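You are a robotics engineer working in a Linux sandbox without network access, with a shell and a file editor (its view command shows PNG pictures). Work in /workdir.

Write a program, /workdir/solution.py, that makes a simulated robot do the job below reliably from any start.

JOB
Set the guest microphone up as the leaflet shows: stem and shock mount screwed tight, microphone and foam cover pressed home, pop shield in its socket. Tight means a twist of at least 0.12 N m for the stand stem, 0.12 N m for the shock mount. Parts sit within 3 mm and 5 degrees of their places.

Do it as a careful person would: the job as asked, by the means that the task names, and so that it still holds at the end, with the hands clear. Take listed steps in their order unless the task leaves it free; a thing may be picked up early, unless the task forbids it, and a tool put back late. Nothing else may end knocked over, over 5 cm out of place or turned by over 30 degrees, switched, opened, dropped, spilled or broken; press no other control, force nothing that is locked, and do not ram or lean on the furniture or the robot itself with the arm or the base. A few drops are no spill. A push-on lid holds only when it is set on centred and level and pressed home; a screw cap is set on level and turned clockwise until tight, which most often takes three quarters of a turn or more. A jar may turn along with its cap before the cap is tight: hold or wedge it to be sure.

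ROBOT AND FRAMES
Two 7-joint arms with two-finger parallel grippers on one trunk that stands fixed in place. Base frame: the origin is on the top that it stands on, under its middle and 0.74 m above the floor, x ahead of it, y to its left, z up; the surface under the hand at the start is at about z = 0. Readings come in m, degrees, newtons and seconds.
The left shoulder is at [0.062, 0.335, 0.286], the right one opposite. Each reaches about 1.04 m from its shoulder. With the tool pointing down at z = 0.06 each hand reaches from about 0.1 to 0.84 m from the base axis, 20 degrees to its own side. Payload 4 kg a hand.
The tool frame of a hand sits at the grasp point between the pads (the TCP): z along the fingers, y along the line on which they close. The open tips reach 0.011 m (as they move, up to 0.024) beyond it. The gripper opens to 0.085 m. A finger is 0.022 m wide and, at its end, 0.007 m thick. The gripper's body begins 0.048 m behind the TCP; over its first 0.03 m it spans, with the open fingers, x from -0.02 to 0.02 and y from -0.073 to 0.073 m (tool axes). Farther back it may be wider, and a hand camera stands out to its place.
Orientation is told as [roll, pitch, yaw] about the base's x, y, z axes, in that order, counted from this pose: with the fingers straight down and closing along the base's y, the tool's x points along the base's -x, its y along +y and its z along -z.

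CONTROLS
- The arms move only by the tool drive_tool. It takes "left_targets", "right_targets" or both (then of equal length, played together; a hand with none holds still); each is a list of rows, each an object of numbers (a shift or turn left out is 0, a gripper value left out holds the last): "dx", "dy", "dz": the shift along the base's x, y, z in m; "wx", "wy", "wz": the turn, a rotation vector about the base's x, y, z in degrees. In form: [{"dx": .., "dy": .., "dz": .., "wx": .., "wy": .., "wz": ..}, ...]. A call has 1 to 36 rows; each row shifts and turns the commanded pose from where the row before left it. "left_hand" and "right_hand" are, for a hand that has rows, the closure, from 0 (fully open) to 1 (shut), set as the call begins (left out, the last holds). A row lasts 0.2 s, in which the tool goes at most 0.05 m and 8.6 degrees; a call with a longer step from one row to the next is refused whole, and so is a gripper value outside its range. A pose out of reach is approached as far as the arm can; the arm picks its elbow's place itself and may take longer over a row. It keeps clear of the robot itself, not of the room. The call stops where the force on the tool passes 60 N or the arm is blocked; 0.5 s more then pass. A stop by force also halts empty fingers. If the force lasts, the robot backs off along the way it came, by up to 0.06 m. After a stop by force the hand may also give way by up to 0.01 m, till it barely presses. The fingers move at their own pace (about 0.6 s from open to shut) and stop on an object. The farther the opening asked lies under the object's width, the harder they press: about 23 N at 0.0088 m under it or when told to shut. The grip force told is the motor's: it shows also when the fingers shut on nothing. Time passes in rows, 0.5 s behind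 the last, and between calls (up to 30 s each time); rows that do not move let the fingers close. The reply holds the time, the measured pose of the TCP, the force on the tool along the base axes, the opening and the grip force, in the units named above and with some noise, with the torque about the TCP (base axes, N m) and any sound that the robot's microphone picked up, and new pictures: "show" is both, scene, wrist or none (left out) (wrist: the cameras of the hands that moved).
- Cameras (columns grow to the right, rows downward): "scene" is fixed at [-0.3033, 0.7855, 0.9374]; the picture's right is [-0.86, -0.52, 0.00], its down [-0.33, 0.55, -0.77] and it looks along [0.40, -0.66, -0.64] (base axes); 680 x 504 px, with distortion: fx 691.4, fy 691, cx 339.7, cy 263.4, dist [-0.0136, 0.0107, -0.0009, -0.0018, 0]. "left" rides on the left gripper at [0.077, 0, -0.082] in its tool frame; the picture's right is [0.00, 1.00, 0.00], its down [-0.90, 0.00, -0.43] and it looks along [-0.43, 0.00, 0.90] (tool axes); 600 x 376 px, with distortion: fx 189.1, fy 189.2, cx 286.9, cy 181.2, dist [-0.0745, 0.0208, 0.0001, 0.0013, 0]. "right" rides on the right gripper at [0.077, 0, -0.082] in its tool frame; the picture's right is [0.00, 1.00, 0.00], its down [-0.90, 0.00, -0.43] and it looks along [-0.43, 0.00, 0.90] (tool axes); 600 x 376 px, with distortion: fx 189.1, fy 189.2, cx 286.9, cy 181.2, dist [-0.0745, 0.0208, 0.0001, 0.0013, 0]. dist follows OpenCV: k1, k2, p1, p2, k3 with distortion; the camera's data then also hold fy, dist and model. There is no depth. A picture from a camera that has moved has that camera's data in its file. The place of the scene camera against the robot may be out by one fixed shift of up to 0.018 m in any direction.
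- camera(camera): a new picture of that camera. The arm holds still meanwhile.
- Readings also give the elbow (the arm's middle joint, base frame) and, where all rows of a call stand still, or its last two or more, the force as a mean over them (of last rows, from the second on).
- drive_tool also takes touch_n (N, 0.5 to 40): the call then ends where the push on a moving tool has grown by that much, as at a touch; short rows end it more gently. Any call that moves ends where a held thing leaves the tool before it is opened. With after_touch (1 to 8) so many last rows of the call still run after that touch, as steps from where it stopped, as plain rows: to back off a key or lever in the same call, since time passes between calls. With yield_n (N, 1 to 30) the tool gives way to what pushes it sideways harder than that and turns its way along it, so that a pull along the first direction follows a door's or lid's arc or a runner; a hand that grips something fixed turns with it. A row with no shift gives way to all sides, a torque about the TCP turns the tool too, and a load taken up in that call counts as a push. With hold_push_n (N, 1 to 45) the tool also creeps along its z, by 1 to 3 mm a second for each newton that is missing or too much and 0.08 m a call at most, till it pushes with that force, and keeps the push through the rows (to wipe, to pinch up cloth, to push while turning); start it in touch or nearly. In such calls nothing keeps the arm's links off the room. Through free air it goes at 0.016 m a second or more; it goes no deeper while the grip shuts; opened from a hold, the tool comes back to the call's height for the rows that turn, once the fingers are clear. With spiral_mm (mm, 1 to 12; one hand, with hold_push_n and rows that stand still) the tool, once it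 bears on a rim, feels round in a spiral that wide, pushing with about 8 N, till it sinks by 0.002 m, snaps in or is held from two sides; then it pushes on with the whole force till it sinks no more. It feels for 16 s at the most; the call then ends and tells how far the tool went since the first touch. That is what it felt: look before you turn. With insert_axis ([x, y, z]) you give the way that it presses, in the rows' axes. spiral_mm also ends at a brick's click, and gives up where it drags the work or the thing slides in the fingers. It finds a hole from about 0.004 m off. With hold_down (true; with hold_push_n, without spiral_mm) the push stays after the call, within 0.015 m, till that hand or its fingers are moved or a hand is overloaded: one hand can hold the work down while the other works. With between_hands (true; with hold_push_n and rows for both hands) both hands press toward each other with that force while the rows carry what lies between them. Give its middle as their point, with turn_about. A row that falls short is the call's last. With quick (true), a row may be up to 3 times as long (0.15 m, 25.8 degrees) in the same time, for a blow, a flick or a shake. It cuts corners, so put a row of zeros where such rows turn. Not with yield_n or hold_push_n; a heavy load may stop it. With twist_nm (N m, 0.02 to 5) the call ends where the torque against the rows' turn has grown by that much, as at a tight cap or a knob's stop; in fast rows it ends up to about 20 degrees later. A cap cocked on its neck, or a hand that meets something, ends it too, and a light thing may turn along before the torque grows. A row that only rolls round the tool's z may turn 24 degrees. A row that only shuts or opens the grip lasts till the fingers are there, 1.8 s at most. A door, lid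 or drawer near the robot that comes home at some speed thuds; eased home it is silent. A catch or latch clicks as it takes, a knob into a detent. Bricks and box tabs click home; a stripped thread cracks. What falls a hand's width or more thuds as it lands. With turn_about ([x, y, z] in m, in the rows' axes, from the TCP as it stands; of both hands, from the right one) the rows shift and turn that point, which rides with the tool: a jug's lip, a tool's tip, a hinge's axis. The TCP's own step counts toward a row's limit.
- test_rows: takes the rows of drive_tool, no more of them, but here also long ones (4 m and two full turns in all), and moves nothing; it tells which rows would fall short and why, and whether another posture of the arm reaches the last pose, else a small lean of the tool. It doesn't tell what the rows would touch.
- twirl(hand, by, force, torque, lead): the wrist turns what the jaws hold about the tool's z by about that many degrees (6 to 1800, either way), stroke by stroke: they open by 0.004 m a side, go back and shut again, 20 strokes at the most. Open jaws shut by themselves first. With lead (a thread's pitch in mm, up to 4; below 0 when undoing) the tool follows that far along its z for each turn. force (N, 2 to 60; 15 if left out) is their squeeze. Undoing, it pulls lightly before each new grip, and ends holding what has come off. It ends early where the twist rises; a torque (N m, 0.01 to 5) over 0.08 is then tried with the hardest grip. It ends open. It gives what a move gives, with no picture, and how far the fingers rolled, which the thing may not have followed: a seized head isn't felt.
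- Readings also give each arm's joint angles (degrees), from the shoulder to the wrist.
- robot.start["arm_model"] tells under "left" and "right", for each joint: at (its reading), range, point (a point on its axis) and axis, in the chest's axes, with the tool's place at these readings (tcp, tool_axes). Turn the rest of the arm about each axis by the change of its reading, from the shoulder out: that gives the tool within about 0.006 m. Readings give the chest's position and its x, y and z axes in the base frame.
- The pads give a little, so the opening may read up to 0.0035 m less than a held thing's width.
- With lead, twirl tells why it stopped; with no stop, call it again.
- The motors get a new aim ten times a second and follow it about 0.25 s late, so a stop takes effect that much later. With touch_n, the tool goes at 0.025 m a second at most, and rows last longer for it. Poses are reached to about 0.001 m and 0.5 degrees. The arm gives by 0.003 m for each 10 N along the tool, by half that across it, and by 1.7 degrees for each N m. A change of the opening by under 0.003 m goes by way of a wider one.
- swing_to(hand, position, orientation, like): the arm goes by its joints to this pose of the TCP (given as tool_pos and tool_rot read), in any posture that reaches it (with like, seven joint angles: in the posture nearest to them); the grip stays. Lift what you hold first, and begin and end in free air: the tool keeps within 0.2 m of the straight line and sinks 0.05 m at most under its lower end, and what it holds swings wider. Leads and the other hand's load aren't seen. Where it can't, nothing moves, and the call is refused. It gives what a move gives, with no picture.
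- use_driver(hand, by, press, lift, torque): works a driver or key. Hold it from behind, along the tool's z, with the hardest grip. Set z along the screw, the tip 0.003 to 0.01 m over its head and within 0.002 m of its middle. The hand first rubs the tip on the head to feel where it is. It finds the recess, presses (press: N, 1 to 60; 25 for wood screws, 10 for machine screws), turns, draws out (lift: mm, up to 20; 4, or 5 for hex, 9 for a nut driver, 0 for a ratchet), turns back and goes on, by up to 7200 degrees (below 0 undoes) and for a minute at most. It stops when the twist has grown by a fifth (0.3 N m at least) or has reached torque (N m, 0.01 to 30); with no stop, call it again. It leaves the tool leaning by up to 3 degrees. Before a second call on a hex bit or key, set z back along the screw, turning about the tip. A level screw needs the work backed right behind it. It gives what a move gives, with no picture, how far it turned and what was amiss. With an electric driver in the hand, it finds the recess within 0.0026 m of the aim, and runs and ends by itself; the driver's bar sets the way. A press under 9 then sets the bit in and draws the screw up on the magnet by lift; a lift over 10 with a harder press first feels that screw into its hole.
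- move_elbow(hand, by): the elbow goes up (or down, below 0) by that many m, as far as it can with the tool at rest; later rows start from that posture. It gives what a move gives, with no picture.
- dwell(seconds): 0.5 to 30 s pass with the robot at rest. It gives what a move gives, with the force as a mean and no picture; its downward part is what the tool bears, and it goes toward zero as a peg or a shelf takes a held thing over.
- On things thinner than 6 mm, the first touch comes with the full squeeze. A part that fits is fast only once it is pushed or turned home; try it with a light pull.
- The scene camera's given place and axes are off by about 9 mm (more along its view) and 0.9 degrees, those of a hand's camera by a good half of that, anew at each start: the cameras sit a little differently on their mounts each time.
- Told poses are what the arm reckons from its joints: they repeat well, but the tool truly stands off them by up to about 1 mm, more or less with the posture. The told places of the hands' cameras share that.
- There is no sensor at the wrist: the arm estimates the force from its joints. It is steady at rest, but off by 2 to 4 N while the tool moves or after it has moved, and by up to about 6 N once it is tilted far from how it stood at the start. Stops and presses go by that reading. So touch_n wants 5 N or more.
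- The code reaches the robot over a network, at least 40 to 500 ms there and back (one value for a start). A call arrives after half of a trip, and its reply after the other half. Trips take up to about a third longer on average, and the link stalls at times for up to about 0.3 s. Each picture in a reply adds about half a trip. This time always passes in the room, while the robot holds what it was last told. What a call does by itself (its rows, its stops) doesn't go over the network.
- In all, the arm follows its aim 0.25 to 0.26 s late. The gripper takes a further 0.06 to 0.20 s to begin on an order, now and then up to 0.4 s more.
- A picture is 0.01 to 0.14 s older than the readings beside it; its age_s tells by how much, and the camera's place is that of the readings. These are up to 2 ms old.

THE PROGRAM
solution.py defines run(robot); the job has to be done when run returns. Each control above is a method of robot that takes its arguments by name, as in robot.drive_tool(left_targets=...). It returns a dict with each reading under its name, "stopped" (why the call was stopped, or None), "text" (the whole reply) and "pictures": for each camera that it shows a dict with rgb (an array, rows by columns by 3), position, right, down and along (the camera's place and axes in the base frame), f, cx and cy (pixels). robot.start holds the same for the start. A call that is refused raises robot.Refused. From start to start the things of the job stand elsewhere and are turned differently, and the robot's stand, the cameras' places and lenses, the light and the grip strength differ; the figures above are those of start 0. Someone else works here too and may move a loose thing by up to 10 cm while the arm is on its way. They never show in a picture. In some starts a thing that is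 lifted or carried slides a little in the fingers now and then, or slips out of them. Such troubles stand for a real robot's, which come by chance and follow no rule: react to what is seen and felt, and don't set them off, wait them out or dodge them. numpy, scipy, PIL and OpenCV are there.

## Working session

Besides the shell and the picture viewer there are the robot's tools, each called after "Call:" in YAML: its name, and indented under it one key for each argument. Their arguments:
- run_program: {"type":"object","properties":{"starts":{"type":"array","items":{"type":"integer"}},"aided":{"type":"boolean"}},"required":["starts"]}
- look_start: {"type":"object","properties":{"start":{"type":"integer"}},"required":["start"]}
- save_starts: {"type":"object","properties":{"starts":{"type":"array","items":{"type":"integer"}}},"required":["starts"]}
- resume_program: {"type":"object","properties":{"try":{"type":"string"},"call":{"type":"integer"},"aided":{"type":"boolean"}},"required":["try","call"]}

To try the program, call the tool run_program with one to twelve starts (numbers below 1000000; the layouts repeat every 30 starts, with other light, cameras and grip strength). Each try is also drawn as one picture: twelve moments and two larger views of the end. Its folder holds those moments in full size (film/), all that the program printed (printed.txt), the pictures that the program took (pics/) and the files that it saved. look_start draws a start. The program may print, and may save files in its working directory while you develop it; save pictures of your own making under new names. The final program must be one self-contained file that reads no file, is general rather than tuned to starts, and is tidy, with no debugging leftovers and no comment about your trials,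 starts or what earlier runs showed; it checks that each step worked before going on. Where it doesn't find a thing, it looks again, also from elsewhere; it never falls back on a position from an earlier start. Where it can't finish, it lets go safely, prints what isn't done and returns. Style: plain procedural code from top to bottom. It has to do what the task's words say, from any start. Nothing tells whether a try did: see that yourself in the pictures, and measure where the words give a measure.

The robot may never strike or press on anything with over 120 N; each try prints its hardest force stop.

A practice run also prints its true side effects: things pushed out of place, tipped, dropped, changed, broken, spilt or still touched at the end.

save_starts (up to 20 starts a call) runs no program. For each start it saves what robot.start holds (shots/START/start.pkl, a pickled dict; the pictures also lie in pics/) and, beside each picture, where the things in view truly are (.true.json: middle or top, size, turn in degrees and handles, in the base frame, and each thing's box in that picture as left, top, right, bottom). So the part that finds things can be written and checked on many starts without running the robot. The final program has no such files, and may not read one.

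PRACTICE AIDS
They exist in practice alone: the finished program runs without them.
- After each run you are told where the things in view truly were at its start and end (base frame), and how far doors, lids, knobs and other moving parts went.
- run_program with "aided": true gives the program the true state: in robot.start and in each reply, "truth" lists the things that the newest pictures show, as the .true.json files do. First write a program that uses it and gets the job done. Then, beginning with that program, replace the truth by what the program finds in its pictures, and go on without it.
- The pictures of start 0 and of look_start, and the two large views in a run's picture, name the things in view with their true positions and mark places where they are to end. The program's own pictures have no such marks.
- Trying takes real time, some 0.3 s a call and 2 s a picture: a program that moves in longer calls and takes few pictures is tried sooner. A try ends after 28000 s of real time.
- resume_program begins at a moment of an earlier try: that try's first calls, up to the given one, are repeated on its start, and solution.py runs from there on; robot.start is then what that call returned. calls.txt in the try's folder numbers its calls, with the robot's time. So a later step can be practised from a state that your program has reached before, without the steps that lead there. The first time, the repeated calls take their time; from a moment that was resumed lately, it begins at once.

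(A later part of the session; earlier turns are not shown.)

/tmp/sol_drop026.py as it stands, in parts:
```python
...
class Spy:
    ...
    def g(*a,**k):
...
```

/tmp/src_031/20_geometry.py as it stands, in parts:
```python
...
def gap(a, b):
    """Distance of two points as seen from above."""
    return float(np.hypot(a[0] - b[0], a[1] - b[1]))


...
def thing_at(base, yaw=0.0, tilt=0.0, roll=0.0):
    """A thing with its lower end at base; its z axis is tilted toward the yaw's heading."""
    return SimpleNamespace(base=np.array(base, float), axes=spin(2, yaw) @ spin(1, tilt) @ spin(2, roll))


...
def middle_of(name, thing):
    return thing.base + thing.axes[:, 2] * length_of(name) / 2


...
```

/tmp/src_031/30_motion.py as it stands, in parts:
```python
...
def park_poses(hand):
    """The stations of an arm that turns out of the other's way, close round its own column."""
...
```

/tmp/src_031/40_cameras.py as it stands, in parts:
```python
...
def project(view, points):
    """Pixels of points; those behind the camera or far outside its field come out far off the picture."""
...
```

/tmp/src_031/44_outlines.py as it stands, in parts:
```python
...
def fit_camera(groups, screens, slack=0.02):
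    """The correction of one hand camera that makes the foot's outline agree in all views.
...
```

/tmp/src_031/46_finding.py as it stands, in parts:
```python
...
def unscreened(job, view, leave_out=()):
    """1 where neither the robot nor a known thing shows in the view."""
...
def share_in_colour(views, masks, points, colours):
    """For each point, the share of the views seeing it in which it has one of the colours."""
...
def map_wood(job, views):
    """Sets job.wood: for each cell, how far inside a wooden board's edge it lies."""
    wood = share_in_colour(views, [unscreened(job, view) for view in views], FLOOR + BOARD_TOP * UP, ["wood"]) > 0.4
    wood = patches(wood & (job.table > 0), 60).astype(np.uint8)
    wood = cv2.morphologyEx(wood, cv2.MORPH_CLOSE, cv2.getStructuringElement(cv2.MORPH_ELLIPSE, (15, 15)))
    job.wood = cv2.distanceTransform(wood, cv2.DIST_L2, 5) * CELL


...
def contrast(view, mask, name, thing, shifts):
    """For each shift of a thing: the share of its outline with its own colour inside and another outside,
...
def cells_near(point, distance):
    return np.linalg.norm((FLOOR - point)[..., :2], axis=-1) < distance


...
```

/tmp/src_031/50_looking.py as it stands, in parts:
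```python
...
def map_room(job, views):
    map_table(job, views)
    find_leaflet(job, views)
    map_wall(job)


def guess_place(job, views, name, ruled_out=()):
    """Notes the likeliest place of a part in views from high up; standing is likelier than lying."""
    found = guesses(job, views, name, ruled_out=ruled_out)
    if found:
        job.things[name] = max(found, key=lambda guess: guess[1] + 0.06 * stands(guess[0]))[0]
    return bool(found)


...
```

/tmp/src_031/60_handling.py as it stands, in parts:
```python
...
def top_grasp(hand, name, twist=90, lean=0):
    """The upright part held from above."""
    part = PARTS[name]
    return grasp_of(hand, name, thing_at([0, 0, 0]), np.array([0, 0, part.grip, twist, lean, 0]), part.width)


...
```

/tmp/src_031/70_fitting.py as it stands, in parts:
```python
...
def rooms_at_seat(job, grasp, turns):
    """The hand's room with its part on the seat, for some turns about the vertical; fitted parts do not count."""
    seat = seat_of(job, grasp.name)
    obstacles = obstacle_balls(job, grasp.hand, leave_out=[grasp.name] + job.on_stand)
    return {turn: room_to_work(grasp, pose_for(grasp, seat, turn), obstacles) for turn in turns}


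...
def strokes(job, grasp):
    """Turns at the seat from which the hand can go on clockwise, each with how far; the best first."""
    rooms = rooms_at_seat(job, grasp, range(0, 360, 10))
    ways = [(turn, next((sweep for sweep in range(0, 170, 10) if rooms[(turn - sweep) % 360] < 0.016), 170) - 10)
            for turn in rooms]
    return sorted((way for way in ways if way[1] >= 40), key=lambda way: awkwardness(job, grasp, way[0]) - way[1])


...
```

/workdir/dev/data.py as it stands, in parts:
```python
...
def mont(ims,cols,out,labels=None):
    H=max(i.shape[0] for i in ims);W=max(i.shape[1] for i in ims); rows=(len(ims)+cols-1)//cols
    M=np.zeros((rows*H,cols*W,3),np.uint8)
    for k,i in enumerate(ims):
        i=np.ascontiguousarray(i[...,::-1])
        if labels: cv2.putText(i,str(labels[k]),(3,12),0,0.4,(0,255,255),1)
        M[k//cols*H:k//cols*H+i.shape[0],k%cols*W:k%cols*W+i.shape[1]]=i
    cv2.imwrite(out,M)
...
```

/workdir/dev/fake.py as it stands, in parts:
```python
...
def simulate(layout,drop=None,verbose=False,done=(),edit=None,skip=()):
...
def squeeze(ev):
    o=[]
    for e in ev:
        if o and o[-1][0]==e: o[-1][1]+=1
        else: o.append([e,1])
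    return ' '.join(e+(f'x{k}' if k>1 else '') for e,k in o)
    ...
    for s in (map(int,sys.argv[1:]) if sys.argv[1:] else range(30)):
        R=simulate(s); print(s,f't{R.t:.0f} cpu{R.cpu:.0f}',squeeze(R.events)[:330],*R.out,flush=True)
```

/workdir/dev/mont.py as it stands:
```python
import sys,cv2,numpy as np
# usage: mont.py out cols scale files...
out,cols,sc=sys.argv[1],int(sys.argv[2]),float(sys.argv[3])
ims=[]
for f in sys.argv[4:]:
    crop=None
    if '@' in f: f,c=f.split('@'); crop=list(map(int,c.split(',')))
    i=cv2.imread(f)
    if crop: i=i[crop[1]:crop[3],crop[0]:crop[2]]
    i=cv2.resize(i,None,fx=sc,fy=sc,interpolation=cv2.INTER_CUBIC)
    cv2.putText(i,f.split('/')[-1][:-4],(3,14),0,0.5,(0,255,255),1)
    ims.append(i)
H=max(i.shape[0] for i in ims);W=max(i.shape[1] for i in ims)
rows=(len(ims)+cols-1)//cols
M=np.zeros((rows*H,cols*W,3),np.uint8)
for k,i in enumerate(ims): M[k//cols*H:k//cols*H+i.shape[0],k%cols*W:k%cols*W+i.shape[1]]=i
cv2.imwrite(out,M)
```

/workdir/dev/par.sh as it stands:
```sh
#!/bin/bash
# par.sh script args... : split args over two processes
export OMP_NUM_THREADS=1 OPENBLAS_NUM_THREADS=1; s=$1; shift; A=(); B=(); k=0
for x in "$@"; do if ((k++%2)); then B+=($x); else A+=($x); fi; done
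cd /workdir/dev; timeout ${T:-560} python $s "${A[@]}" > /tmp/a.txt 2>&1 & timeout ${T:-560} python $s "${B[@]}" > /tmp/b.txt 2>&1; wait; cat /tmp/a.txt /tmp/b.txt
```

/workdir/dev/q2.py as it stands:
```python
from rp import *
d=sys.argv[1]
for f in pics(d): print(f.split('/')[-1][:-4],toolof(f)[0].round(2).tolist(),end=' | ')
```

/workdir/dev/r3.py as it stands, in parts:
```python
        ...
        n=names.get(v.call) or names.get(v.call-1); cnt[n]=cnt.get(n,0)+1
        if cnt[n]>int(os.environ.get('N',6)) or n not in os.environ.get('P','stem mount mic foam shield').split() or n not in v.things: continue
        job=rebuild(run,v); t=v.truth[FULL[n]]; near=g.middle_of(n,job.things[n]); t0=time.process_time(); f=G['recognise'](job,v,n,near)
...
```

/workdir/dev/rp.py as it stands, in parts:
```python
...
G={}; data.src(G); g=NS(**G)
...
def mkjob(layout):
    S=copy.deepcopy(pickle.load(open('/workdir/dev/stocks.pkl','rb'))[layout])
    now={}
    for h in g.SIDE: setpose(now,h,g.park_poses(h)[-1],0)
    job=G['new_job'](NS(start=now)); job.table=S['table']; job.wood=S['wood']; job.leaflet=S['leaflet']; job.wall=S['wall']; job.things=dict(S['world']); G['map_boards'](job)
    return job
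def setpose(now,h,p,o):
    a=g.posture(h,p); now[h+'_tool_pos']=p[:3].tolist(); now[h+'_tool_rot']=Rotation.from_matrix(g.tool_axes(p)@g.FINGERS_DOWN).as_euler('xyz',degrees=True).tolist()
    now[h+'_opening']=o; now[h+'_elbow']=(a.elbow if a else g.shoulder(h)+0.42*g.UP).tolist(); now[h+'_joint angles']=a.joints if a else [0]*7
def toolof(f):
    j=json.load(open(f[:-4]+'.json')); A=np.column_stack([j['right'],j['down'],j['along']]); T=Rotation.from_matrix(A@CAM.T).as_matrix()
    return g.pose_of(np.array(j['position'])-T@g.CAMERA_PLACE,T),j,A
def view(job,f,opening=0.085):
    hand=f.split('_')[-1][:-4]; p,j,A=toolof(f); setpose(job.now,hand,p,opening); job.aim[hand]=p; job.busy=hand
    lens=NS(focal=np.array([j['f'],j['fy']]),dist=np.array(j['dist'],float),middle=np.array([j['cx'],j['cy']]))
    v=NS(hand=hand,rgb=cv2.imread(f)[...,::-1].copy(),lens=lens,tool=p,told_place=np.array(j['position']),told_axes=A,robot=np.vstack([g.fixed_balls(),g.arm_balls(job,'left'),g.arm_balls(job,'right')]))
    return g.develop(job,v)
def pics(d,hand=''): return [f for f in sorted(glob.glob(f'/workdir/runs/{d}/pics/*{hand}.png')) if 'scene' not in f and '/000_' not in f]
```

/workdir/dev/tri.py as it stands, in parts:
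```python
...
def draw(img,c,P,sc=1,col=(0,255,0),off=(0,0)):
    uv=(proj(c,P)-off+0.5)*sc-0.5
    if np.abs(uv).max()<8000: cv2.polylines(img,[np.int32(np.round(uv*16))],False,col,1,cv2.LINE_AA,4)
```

```bash
cd /workdir/dev; cat > q3.py <<'EOF'
from fake import *
def edit(world,S): world['foot']=g.thing_at([0.209,0.349,0],-138)
R=simulate(15,edit=edit); print(f't{R.t:.0f} cpu{R.cpu:.0f}',squeeze(R.events)[:600],*R.out)
job=R.job
for n in 'stem mount mic foam shield'.split():
  for h in g.SIDE:
    gr=g.top_grasp(h,n); r=g.rooms_at_seat(job,gr,range(0,360,20)); print(n,h,[round(x*1000) for x in r.values()],g.strokes(job,gr)[:2] if n in g.SCREWED else '')
EOF
timeout 200 python q3.py; python q2.py 032_start78
```

```text
t65 cpu1 t:stemL30/30 !install:the stem is out of reax14 Not done: stem, mount, mic, foam, shield (the stem is out of reach).
stem left [-1000, -1000, -1000, -1000, -1000, -1000, -1000, -1000, -1000, -1000, -1000, -1000, -1000, -1000, -1000, -1000, -1000, -1000] []
stem right [2, -7, -8, -2, -1, -2, -1000, -1000, 2, 2, 2, 2, 2, 2, 2, 2, 2, 2] []
mount left [-1000, -1000, -1000, -1000, -1000, -1000, -1000, -1000, -1000, -1000, -1000, -1000, -1000, -1000, -1000, -1000, -1000, -1000] []
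mount right [0, -11, -12, -13, -14, -6, -1000, -1000, 0, 0, 0, 0, 0, 0, 0, 0, 0, 0] []
mic left [26, 2, -17, -1000, -9, 14, 20, 13, 15, 26, 41, 42, 42, 42, 33, 20, 13, 15] 
mic right [-1000, -1000, -1000, -1000, -1000, -1000, -1000, -1000, -1000, -1000, -1000, -1000, -1000, -1000, -1000, -1000, -1000, -1000] 
foam left [25, 4, -14, -1000, -7, 16, 19, 12, 14, 25, 41, 44, 44, 44, 33, 19, 12, 14] 
foam right [-1000, -1000, -1000, -1000, -1000, -1000, -1000, -1000, -1000, -1000, -1000, -1000, -1000, -1000, -1000, -1000, -1000, -1000] 
shield left [-28, -49, -1000, -41, -17, -20, -27, -25, -14, -1, 1, 1, 1, -7, -20, -27, -25, -14] 
shield right [-58, -62, -71, -63, -54, -39, -1000, -1000, -39, -39, -39, -39, -39, -39, -39, -39, -39, -39] 
019_left [0.25, 0.08, 0.38, -0.07, 0.21, -0.03] | 023_left [0.24, 0.3, 0.38, 89.96, 0.31, 0.15] | 028_left [0.18, 0.54, 0.38, 179.93, 0.18, 0.04] | 045_right [0.25, -0.08, 0.38, 0.23, 0.41, 0.14] | 049_right [0.24, -0.3, 0.38, -89.98, 0.42, 0.28] | 054_right [0.18, -0.54, 0.38, -179.79, 0.1, 0.25] | 059_right [0.14, -0.07, 0.17, -179.77, 0.11, 0.24] | 066_right [0.22, -0.11, 0.08, -59.98, 0.13, 0.2] | 071_right [0.2, -0.02, 0.08, 90.09, 0.11, 0.08] | 079_right [0.22, -0.06, 0.08, 30.28, 0.39, 0.36] | 094_left [0.15, -0.09, 0.17, -150.12, 0.08, -0.15] | 100_left [0.2, -0.01, 0.08, 90.21, -0.01, -0.04] | 105_left [0.22, -0.08, 0.08, -29.99, 0.17, -0.18] | 112_left [0.2, -0.12, 0.08, -89.58, 0.14, 0.12] | 115_left [0.25, 0.16, 0.12, -89.57, 0.16, 0.13] | 133_right [0.25, 0.21, 0.12, -165.01, 0.33, 0.02] | 140_right [0.16, -0.13, 0.11, -116.49, 0.71, -0.03] | 143_right [0.2, -0.06, 0.1, -116.51, 0.71, -0.03] | 150_right [0.2, -0.07, 0.07, -116.51, 0.7, -0.05] | 156_right [0.2, -0.07, 0.15, -121.95, 0.18, -0.27] | 197_right [0.2, -0.53, 0.1, -90.47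, 0.28, -0.17] | 203_right [0.24, -0.41, 0.27, 29.81, 0.21, -0.18] | 207_right [0.24, -0.46, 0.14, 149.82, 0.08, 0.18] | 212_right [0.25, -0.08, 0.38, -0.01, 0.33, -0.0] | 215_right [0.24, -0.3, 0.38, -89.88, 0.45, -0.16] | 218_right [0.18, -0.54, 0.38, -179.91, 0.27, -0.12] | 232_left [0.25, 0.08, 0.38, -0.41, 0.23, -0.02] | 235_left [0.24, 0.3, 0.38, 89.76, 0.55, -0.14] | 239_left [0.18, 0.54, 0.38, 179.45, 0.33, 0.13] | 254_right [0.07, 0.13, 0.09, 120.11, -0.06, 0.02] | 258_right [0.1, 0.08, 0.08, 120.09, -0.02, 0.02] | 266_right [0.16, -0.13, 0.16, -121.37, 0.06, -0.11] | 269_right [0.2, -0.07, 0.16, -121.4, -0.52, 0.04] | 275_right [0.2, -0.06, 0.13, -121.39, -0.39, -0.28] | 281_right [0.2, -0.07, 0.18, -121.93, 0.06, -0.1] | 330_right [0.25, -0.08, 0.38, -1.08, 0.26, 0.18] | 333_right [0.24, -0.3, 0.37, -90.67, 0.25, 0.13] | 336_right [0.18, -0.54, 0.37, 179.33, 0.26, -0.2] | 350_left [0.25, 0.08, 0.38, -0.35, 0.39, -0.1] | 353_left [0.24, 0.3, 0.38, 89.5, 0.28, -0.09] | 358_left [0.18, 0.54, 0.38, 179.79, 0.3, 0.01] | 363_left [0.23, -0.24, 0.13, -0.18, 0.37, -0.04] | 370_left [0.13, -0.26, 0.08, -105.93, -14.74, 0.05] | 376_left [0.13, -0.27, 0.1, -106.21, -14.7, -0.26] | 383_left [0.18, -0.2, 0.16, 120.0, 0.3, 0.28] | 387_left [0.19, -0.22, 0.08, 89.62, 0.38, 0.19] | 391_left [0.17, -0.26, 0.08, 143.2, 45.15, 0.03] | 396_left [0.21, -0.29, 0.08, 143.67, 45.28, -0.03] | 402_left [0.27, -0.21, 0.07, -120.09, -44.48, 0.15] | 409_left [0.23, -0.27, 0.16, -120.17, 0.26, 0.05] | 414_left [0.27, -0.22, 0.15, 119.95, 0.33, 0.09] | 421_left [0.17, 0.0, 0.26, 108.25, 0.75, 0.22] | 424_left [0.2, -0.07, 0.25, 108.25, 0.3, -0.13] | 434_left [0.2, -0.07, 0.26, 106.02, -0.1, 0.31] | 439_left [0.1, -0.14, 0.1, 89.91, 0.26, -0.2] | 443_left [0.1, -0.18, 0.09, 89.81, 15.23, -0.15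] | 450_left [0.18, 0.0, 0.29, 105.9, 15.35, -0.16] | 453_left [0.2, -0.07, 0.28, 105.91, 15.35, -0.18] | 464_left [0.19, -0.05, 0.27, 105.73, 15.7, -0.07] | 467_left [0.14, 0.05, 0.17, 60.33, 0.01, 0.3] | 471_left [0.07, 0.0, 0.3, -179.85, 0.18, 0.31] | 476_left [0.12, 0.0, 0.17, -59.71, 0.35, 0.22] | 479_left [0.25, 0.08, 0.38, 0.2, 0.11, 0.16] | 482_left [0.24, 0.3, 0.38, 90.15, 0.29, 0.51] | 486_left [0.18, 0.54, 0.38, -179.82, 0.1, 0.61] | 499_right [0.25, -0.08, 0.38, -0.15, 0.48, -0.02] | 502_right [0.24, -0.3, 0.38, -89.95, 0.53, -0.03] | 506_right [0.18, -0.54, 0.38, -179.92, 0.39, 0.01] | 510_right [0.18, -0.49, 0.29, -179.93, 0.4, 0.01] | 513_right [0.26, -0.45, 0.46, 59.93, 0.49, 0.19] | 517_right [0.25, -0.52, 0.29, -59.99, 0.44, 0.05] | 523_right [0.32, -0.58, 0.2, 0.07, 0.49, -0.03] | 526_right [0.24, -0.53, 0.37, 119.66, 0.51, 0.04] | 530_right [0.24, -0.62, 0.2, -120.09, 0.48, 0.17] | 535_right [0.26, -0.75, 0.06, -120.05, 0.52, 0.15] | 540_right [0.34, -0.71, 0.23, -0.11, 0.41, 0.13] | 543_right [0.29, -0.66, 0.06, 89.65, 0.29, 0.38] | 547_right [0.29, -0.66, 0.06, 89.65, 0.29, 0.37] | 552_right [0.25, -0.73, 0.23, -150.24, 0.24, 0.03] | 555_right [0.3, -0.75, 0.25, -150.24, 0.22, 0.02] | 559_right [0.34, -0.67, 0.42, 89.95, 0.53, -0.0] | 562_right [0.39, -0.75, 0.25, -30.02, 0.47, 0.15] | 566_right [0.39, -0.75, 0.25, -30.02, 0.48, 0.15] | 570_right [0.3, -0.75, 0.42, -150.06, 0.41, 0.34] | 574_right [0.34, -0.67, 0.25, 90.06, 0.37, 0.07] | 579_right [0.25, -0.08, 0.38, -0.23, 0.15, 0.1] | 587_right [0.24, -0.3, 0.38, -89.95, 0.53, -0.02] | 591_right [0.18, -0.54, 0.38, 179.76, 0.37, -0.15] | 604_left [0.25, 0.08, 0.38, -0.22, 0.2, 0.12] | 607_left [0.24, 0.3, 0.38, 89.64, 0.15, 0.05] | 611_left [0.18, 0.54, 0.38, 179.64, 0.14, 0.1] | 625_right [0.19,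 -0.47, 0.29, 149.97, 0.62, 0.11] | 629_right [0.28, -0.47, 0.46, 29.95, 0.46, 0.04] | 633_right [0.24, -0.54, 0.28, -90.3, 0.55, 0.09] | 637_right [0.29, -0.76, 0.05, -90.28, 0.57, 0.11] | 642_right [0.34, -0.68, 0.23, 29.57, 0.64, 0.13] | 646_right [0.29, -0.71, 0.06, 149.48, 0.27, 0.29] | 649_right [0.29, -0.66, 0.06, 89.52, 0.26, 0.0] | 654_right [0.25, -0.74, 0.23, -150.64, 0.26, -0.1] | 657_right [0.3, -0.75, 0.25, -150.65, 0.26, -0.12] | 661_right [0.35, -0.67, 0.42, 89.47, 0.29, 0.21] | 664_right [0.37, -0.73, 0.25, -30.4, 0.76, -0.04] | 670_right [0.35, -0.78, 0.25, -90.55, 0.38, 0.02] | 675_right [0.37, -0.68, 0.42, 59.86, 0.46, 0.04] | 679_right [0.29, -0.72, 0.24, 179.79, 0.2, 0.12] | 682_right [0.25, -0.08, 0.38, -33.52, 0.43, -0.11] | 686_right [0.24, -0.3, 0.38, -98.72, 0.62, -0.02] | 689_right [0.18, -0.54, 0.38, 150.98, 0.31, -0.13] | 701_left [0.25, 0.08, 0.38, 38.05, 0.29, -0.14] | 704_left [0.24, 0.3, 0.38, 127.95, 0.13, -0.19] | 708_left [0.18, 0.54, 0.38, -153.18, 0.23, -0.1] | 722_right [0.21, -0.45, 0.29, 119.82, 0.08, 0.14] | 725_right [0.22, -0.42, 0.24, 30.04, 0.42, 0.02] | 728_right [0.39, -0.53, 0.17, 30.05, 0.42, 0.01] | 732_right [0.3, -0.53, 0.35, 150.09, 0.06, 0.02] | 735_right [0.19, -0.48, 0.29, 150.08, 0.04, 0.01] | 741_right [0.22, -0.44, 0.23, 0.34, 0.22, 0.11] | 744_right [0.32, -0.54, 0.24, 30.27, -0.01, 0.1] | 747_right [0.27, -0.43, 0.28, 30.26, -0.01, 0.1] | 750_right [0.3, -0.53, 0.21, 30.28, 0.01, 0.08] | 754_right [0.21, -0.53, 0.39, 150.0, -0.02, -0.06] | 758_right [0.25, -0.61, 0.22, -89.67, 0.18, -0.12] | 761_right [0.2, -0.64, 0.12, -149.74, 0.0, 0.0] | 765_right [0.3, -0.62, 0.29, 0.15, 0.32, -0.15] | 768_right [0.25, -0.62, 0.12, 89.82, 0.04, -0.08] | 772_right [0.3, -0.62, 0.12, -0.05, 0.07, 0.03] | 777_right [0.2, -0.62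, 0.29, 179.79, -0.11, 0.12] | 780_right [0.25, -0.62, 0.12, -90.26, 0.11, -0.06] | 783_right [0.25, -0.08, 0.37, 36.96, 0.22, 0.28] | 790_right [0.24, -0.3, 0.38, -77.04, 0.3, -0.08] | 794_right [0.18, -0.54, 0.38, -142.29, 0.38, -0.4] | 807_left [0.25, 0.08, 0.38, 23.6, 0.18, -0.1] | 810_left [0.24, 0.3, 0.38, 100.68, 0.63, 0.12] | 814_left [0.18, 0.54, 0.38, 150.92, 0.25, -0.1] | 828_right [0.19, -0.48, 0.29, 179.75, 0.16, -0.08] | 832_right [0.17, -0.47, 0.24, -90.38, 0.31, -0.05] | 836_right [0.31, -0.61, 0.19, -90.35, 0.32, -0.09] | 841_right [0.36, -0.53, 0.36, 29.71, 0.29, -0.0] | 844_right [0.24, -0.34, 0.16, 29.7, 0.23, -0.01] | 850_right [0.18, -0.43, 0.33, -60.85, 0.27, -0.06] | 853_right [0.26, -0.58, 0.15, -150.73, 0.11, -0.05] | 857_right [0.31, -0.76, 0.05, -120.85, 0.21, -0.14] | 860_right [0.29, -0.69, 0.22, 149.56, 0.26, 0.2] | 864_right [0.36, -0.67, 0.05, 59.55, 0.08, 0.18] | 868_right [0.36, -0.67, 0.05, 59.55, 0.06, 0.18] | 872_right [0.28, -0.71, 0.22, 179.43, 0.09, 0.11] | 876_right [0.33, -0.76, 0.05, -90.5, 0.07, -0.1] | 879_right [0.33, -0.74, 0.05, -90.49, 0.06, -0.08] | 882_right [0.29, -0.69, 0.22, 149.36, -0.02, -0.29] | 886_right [0.33, -0.66, 0.05, 89.61, 0.29, -0.04] | 892_right [0.25, -0.08, 0.37, -21.05, 0.12, -0.08] | 895_right [0.24, -0.3, 0.37, -80.18, 0.27, -0.15] | 898_right [0.18, -0.54, 0.37, 141.31, 0.13, 0.04] | 911_left [0.25, 0.08, 0.38, 26.79, 0.19, -0.15] | 914_left [0.24, 0.3, 0.38, 124.78, 0.09, 0.1] | 918_left [0.18, 0.54, 0.38, -143.41, 0.1, 0.01] | 931_right [0.24, -0.42, 0.29, 90.56, 0.11, -0.0] | 935_right [0.24, -0.47, 0.28, 136.86, 0.0, 0.16] | 943_right [0.13, -0.14, 0.27, -93.7, -0.23, 0.07] | 946_right [0.13, -0.06, 0.27, -93.9, -1.89, 0.21] | 963_right [0.14, -0.06, 0.28, -93.89, -2.64, -0.22] | 
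```

```bash
cd /workdir/runs/032_start78/pics; python /workdir/dev/mont.py /tmp/m.png 3 0.75 049_right.png 197_right.png 215_right.png 333_right.png 363_left.png 370_left.png 376_left.png 383_left.png 391_left.png 396_left.png 402_left.png 409_left.png 502_right.png 510_right.png 543_right.png; awk '$1>=325 && $1<=395{printf "%s:%s:%s ",$1,$2,substr($4,1,2)}' ../calls.txt
```

```text
325:1030.9:dr 326:1032.3:dr 327:1034.3:dr 328:1035.7:dr 329:1037.5:dr 330:1038.5:dr 331:1040.0:te 332:1047.8:dr 333:1049.6:dr 334:1051.2:dr 335:1051.4:te 336:1052.8:dr 337:1053.6:dr 338:1056.5:te 339:1059.1:dr 340:1060.2:mo 341:1061.0:dr 342:1067.2:dr 343:1067.4:te 344:1075.2:dr 345:1076.8:dr 346:1077.9:dr 347:1081.3:dr 348:1082.5:dr 349:1084.4:dr 350:1085.3:dr 351:1086.2:te 352:1095.2:dr 353:1097.4:dr 354:1099.8:mo 355:1100.6:dr 356:1102.3:dr 357:1104.8:dr 358:1106.0:dr 359:1107.6:dr 360:1107.7:te 361:1113.6:dr 362:1114.4:dr 363:1118.8:dr 364:1118.9:te 365:1126.8:dr 366:1127.8:dr 367:1128.6:dr 368:1129.6:dr 369:1132.6:dr 370:1134.0:dr 371:1135.8:dr 372:1136.3:te 373:1139.9:dr 374:1140.7:dr 375:1141.6:te 376:1143.8:dr 377:1144.6:dr 378:1145.7:dr 379:1150.9:dr 380:1151.8:dr 381:1153.0:dr 382:1156.2:dr 383:1160.4:dr 384:1161.6:dr 385:1163.4:dr 386:1164.2:dr 387:1164.8:te 388:1172.6:dr 389:1173.5:dr 390:1174.7:mo 391:1175.5:dr 392:1178.5:dr 393:1178.6:te 394:1181.0:dr 395:1181.9:dr 
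```

View /tmp/m.png

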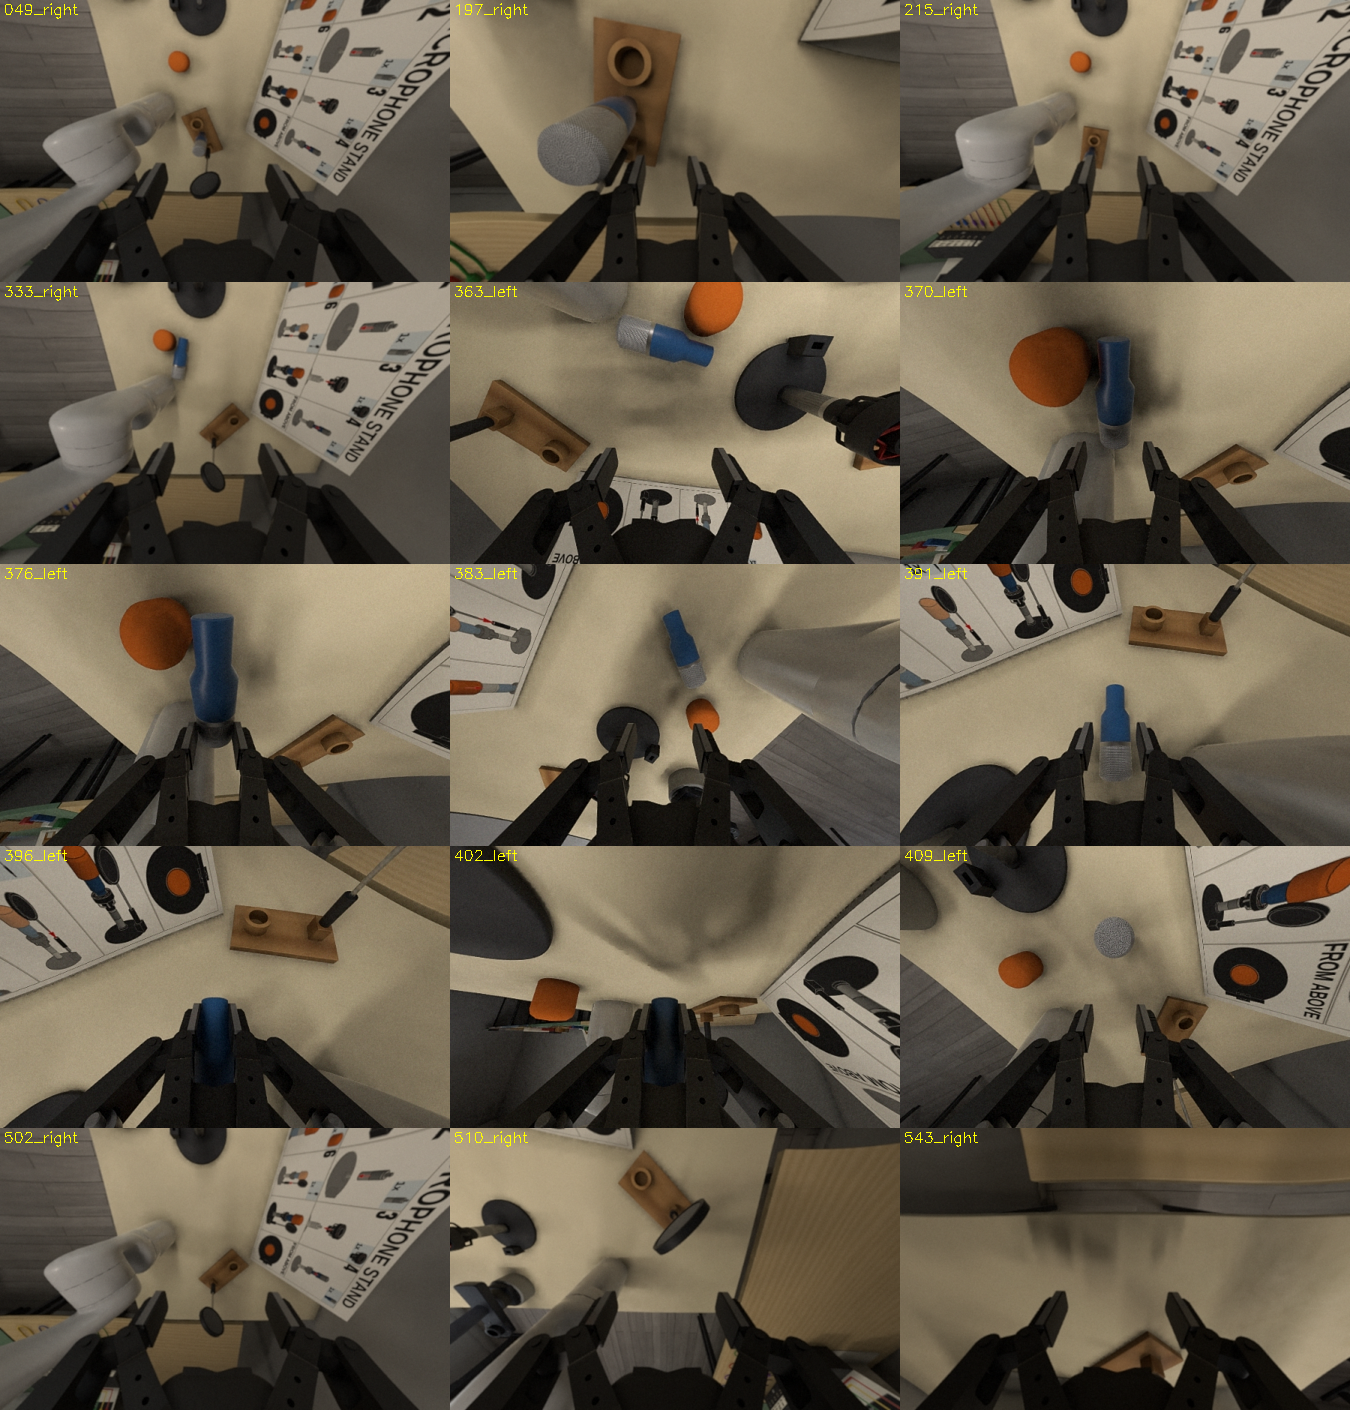

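```bash
cd /workdir/dev; cat > q4.py <<'EOF'
from rp import *
import time,os
def dirof(s): return sorted(glob.glob(f'/workdir/runs/03[1-9]_start{s}'))[0].split('/')[-1]
def surveyviews(s):
    job=mkjob(s%30); world=dict(job.things); lf=job.leaflet
    job.things={}; job.table=job.wood=job.leaflet=None; job.boards=job.wall=g.NO_BALLS; V=[]
    for f in pics(dirof(s)):
        p=toolof(f)[0]
        if abs(p[2]-0.38)>0.01: break
        for h in g.SIDE: setpose(job.now,h,g.park_poses(h)[-1],0)
        V.append(view(job,f))
    return job,V,world
def err(n,t,w):
    if t is None: return 'MISSING'
    e=g.gap(g.middle_of(n,t),g.middle_of(n,w)); tilt=np.degrees(np.arccos(np.clip(t.axes[:,2]@w.axes[:,2],-1,1)))
    return '' if e<0.015 and tilt<30 else f'{n}:{e*1000:.0f}mm/t{tilt:.0f}@{g.middle_of(n,t)[:2].round(2).tolist()}'
if __name__=='__main__':
  for s in map(int,sys.argv[1:]):
    job,V,world=surveyviews(s); t0=time.process_time()
    G['survey']=lambda job:V; G['calibrate']=lambda *a:None
    sc={}; og=g.guesses
    def guesses(job,views,name,**k):
        r=og(job,views,name,**k); sc[name]=[(round(float(x),2),round(float(np.degrees(np.arccos(np.clip(t.axes[2,2],-1,1)))))) for t,x in r]; return r
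    G['guesses']=guesses
    G['take_stock'](job); E={n:err(n,job.things.get(n),world[n]) for n in g.PARTS}
    print(s,len(V),f'c{time.process_time()-t0:.0f}',' '.join(f"{n[:4]}{max(sc[n],default=(0,))[0]}" for n in sc),*[f'{E[n]} {sc[n]}' for n in E if E[n]],flush=True)
EOF
T=500 ./par.sh q4.py $(seq 60 83) | sort -n
```

```text
60 6 c48 foot0.91 foam0.81 shie0.79 moun0.77 mic0.63 stem0.77
61 6 c47 foot0.92 foam0.93 shie0.75 moun0.78 mic0.65 stem0.66
62 6 c56 foot0.91 foam0.89 shie0.8 moun0.72 mic0.65 stem0.66
63 6 c54 foot0.9 foam0.92 shie0.86 moun0.77 mic0.55 stem0.79
64 6 c53 foot0.92 foam0.9 shie0.81 moun0.71 mic0.71 stem0.7
65 6 c54 foot0.92 foam0.93 shie0.87 moun0.84 mic0.68 stem0.87 stem:14mm/t175@[0.33, 0.3] [(0.53, 0), (0.87, 90)]
66 6 c50 foot0.91 foam0.84 shie0.84 moun0.76 mic0.85 stem0.79
67 6 c61 foot0.9 foam0.86 shie0.82 moun0.78 mic0.65 stem0.71
68 6 c61 foot0.91 foam0.93 shie0.87 moun0.75 mic0.71 stem0.67
69 6 c61 foot0.89 foam0.93 shie0.84 moun0.78 mic0.73 stem0.83
70 6 c51 foot0.91 foam0.91 shie0.79 moun0.67 mic0.61 stem0.74
71 6 c52 foot0.89 foam0.82 shie0.86 moun0.83 mic0.92 stem0.78
72 6 c54 foot0.91 foam0.83 shie0.9 moun0.58 mic0.64 stem0.76
73 6 c47 foot0.91 foam0.83 shie0.77 moun0.85 mic0.72 stem0.75
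74 6 c46 foot0.92 foam0.9 shie0.84 moun0.74 mic0.62 stem0.72
75 5 c37 foot0.83 foam0.88 shie0.69 moun0.77 mic0.51 stem0.62 stem:934mm/t90@[-0.16, -0.3] [(0.32, 0), (0.62, 90)]
76 6 c43 foot0.91 foam0.91 shie0.87 moun0.86 mic0.79 stem0.76
77 6 c52 foot0.85 foam0.92 shie0.86 moun0.78 mic0.72 stem0.71
```

```bash
cd /workdir/dev; (T=200 ./par.sh q4.py 78 79 | sort -n); cat > q5.py <<'EOF'
from q4 import *
job,V,world=surveyviews(75); g.map_room(job,V); g.map_wood(job,V)
for n in ('foot','foam','shield','mount','mic'): job.things[n]=world[n]
F=g.guesses(job,V,'stem'); ims=[]
for t,s in F+[(world['stem'],0)]:
    print(g.middle_of('stem',t),t.axes[:,2],s,job.table[g.cells_near(g.middle_of('stem',t),0.004)])
    for v in V:
        m=g.unscreened(job,v,['stem']); print('   ',np.round(g.contrast(v,m,'stem',t,np.zeros((1,3))),2).ravel(),g.project(v,g.middle_of('stem',t)).round()); ims.append(data.draw(G,v,'stem',t,w=60,sc=4))
data.mont(ims,5,'/tmp/m.png')
cv2.imwrite('/tmp/t.png',np.clip(job.table*1500+(job.table>0)*60,0,255).astype(np.uint8))
EOF
python q5.py
```

```text
78 6 c54 foot0.92 foam0.92 shie0.59 moun0.51 mic0.35 stem0.76 mount:530mm/t90@[0.2, -0.43] [(0.42, 0), (0.5, 54), (0.51, 90), (0.39, 180)] mic:23mm/t0@[0.19, -0.45] [(0.35, 0), (0.3, 90)] shield:488mm/t79@[0.12, 0.0] [(0.43, 0), (0.34, 90), (0.59, 79)]
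79 6 c47 foot0.91 foam0.89 shie0.8 moun0.77 mic0.78 stem0.69
[0.248 0.232 0.036] [0. 0. 1.] 0.3834367268200941 [0.2744]
    [0. 0.] [355. 128.]
    [0. 0.] [282.  97.]
    [0.15 0.16] [429.  99.]
    [0. 0.] [424. 132.]
    [0. 0.] [-1000. -1000.]
[-0.152  -0.292   0.0115] [-0.7122  0.7019  0.    ] 0.6036182850746659 [0.0432]
    [0. 0.] [ -36. -244.]
    [0. 0.] [-1000. -1000.]
    [0.04 0.11] [540. 233.]
    [0. 0.] [ 136. -171.]
    [0.61 0.77] [126. 127.]
[0.534 0.334 0.036] [0. 0. 1.] 0 [0.3056 0.3024 0.3024 0.3   ]
    [0. 0.] [374. 229.]
    [0.34 1.  ] [162. 146.]
    [0. 0.] [ 430. -123.]
    [0.4 1. ] [427. 231.]
    [0. 0.] [-1000. -1000.]
```

View /tmp/m.png

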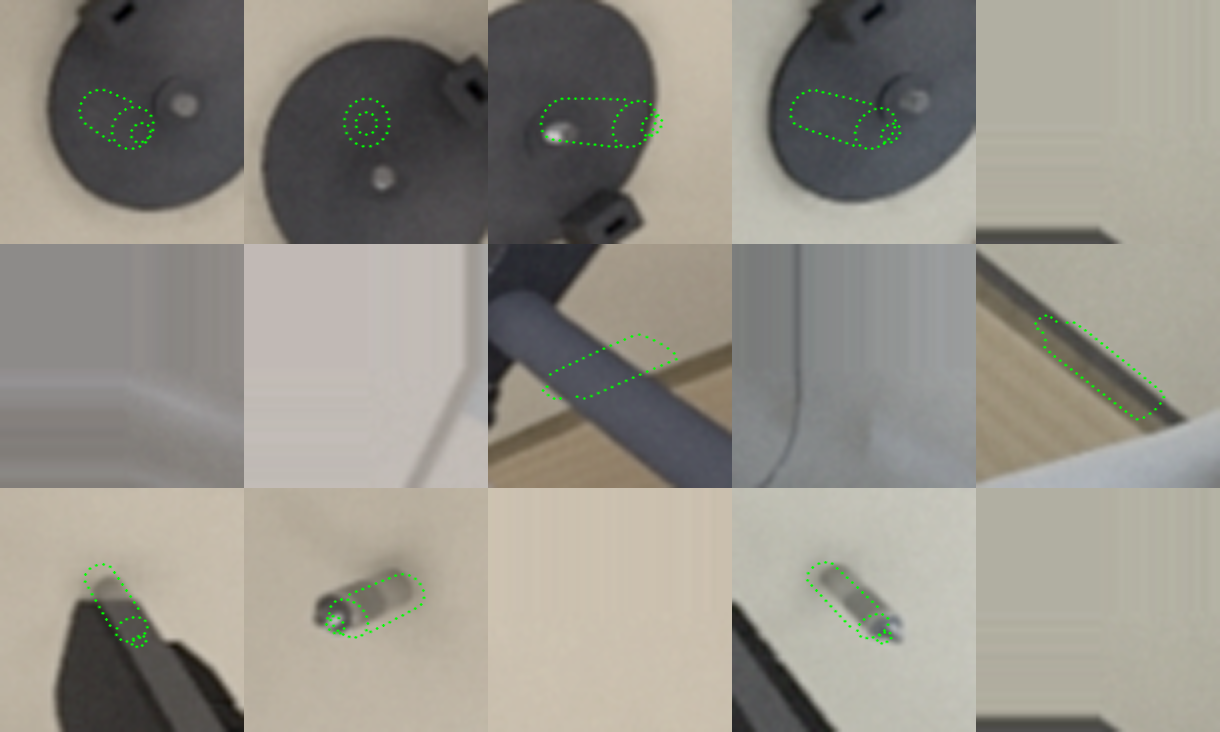

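```bash
cd /workdir/dev; cat > q5.py <<'EOF'
from q4 import *
job,V,world=surveyviews(78); g.map_room(job,V); g.map_wood(job,V); ims=[]
g.guess_place(job,V,'foot')
for hand in g.SIDE: job.corrections[hand],_=g.fit_camera([(job.things["foot"], [v for v in V if v.hand==hand])], g.NO_BALLS, slack=0.005)
for n in ('foam',): job.things[n]=world[n]
F=g.guesses(job,V,'shield'); print([(g.middle_of('shield',t),s) for t,s in F])
for n,t in [('shield',F[0][0]),('shield',F[-1][0]),('shield',world['shield']),('mount',world['mount'])]:
    print(n,t.base,g.middle_of(n,t),job.wood[g.cells_near(t.base,0.004)])
    for v in V:
        m=g.unscreened(job,v,[n]); print('   ',np.round(g.contrast(v,m,n,t,np.zeros((1,3))),2).ravel(),g.project(v,g.middle_of(n,t)).round(),end=''); ims.append(data.draw(G,v,n,t,w=110,sc=2))
    print()
data.mont(ims,6,'/tmp/m.png')
def maps(job,V):
    bare=g.share_in_colour(V,[v.clear for v in V],g.FLOOR,['table'])>0.4
    return np.dstack([(job.table>0)*90,bare*160,(job.wood>0)*120+(job.wood>0.012)*120]).astype(np.uint8)
A=[maps(job,V)]
for s in (75,74,63):
    job,V,world=surveyviews(s); g.map_room(job,V); g.map_wood(job,V); A.append(maps(job,V))
cv2.imwrite('/tmp/t.png',np.hstack(A))
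EOF
python q5.py
```

```text
[(array([ 0.224, -0.464,  0.128]), np.float64(0.4251803323427656)), (array([0.0106, 0.0472, 0.0083]), np.float64(0.33682124634224075)), (array([0.1303, 0.0046, 0.0262]), np.float64(0.5769241941900977))]
shield [ 0.224 -0.464  0.013] [ 0.224 -0.464  0.128] [0.0128]
    [0.06 0.15] [ -3. 130.]    [0. 0.] [-1000. -1000.]    [0. 0.] [-1000. -1000.]    [0.3  0.71] [ 83. 126.]    [0.44 1.  ] [280. 215.]    [0.31 1.  ] [243. 114.]
shield [ 0.1583 -0.1049  0.005 ] [0.1303 0.0046 0.0262] [0. 0. 0. 0.]
    [0.41 0.7 ] [252.  76.]    [0.32 0.48] [350. -31.]    [0.43 0.73] [495. 156.]    [0.43 0.72] [330.  72.]    [0. 0.] [225. -49.]    [0.39 0.71] [ 74. 150.]
shield [ 0.215 -0.475  0.013] [ 0.215 -0.475  0.128] [0.    0.004 0.004]
    [0.06 0.16] [-15. 125.]    [0. 0.] [-1000. -1000.]    [0. 0.] [-1000. -1000.]    [0.46 0.6 ] [ 75. 121.]    [0.92 1.  ] [275. 219.]    [0.99 1.  ] [250. 119.]
mount [0.101 0.087 0.   ] [0.101 0.087 0.024] [0. 0. 0.]
    [0.64 1.  ] [292.  60.]    [0.73 1.  ] [359.  26.]    [0.74 0.96] [459. 167.]    [0.74 1.  ] [371.  57.]    [0. 0.] [ 194. -142.]    [0.74 1.  ] [ 50. 161.]
```

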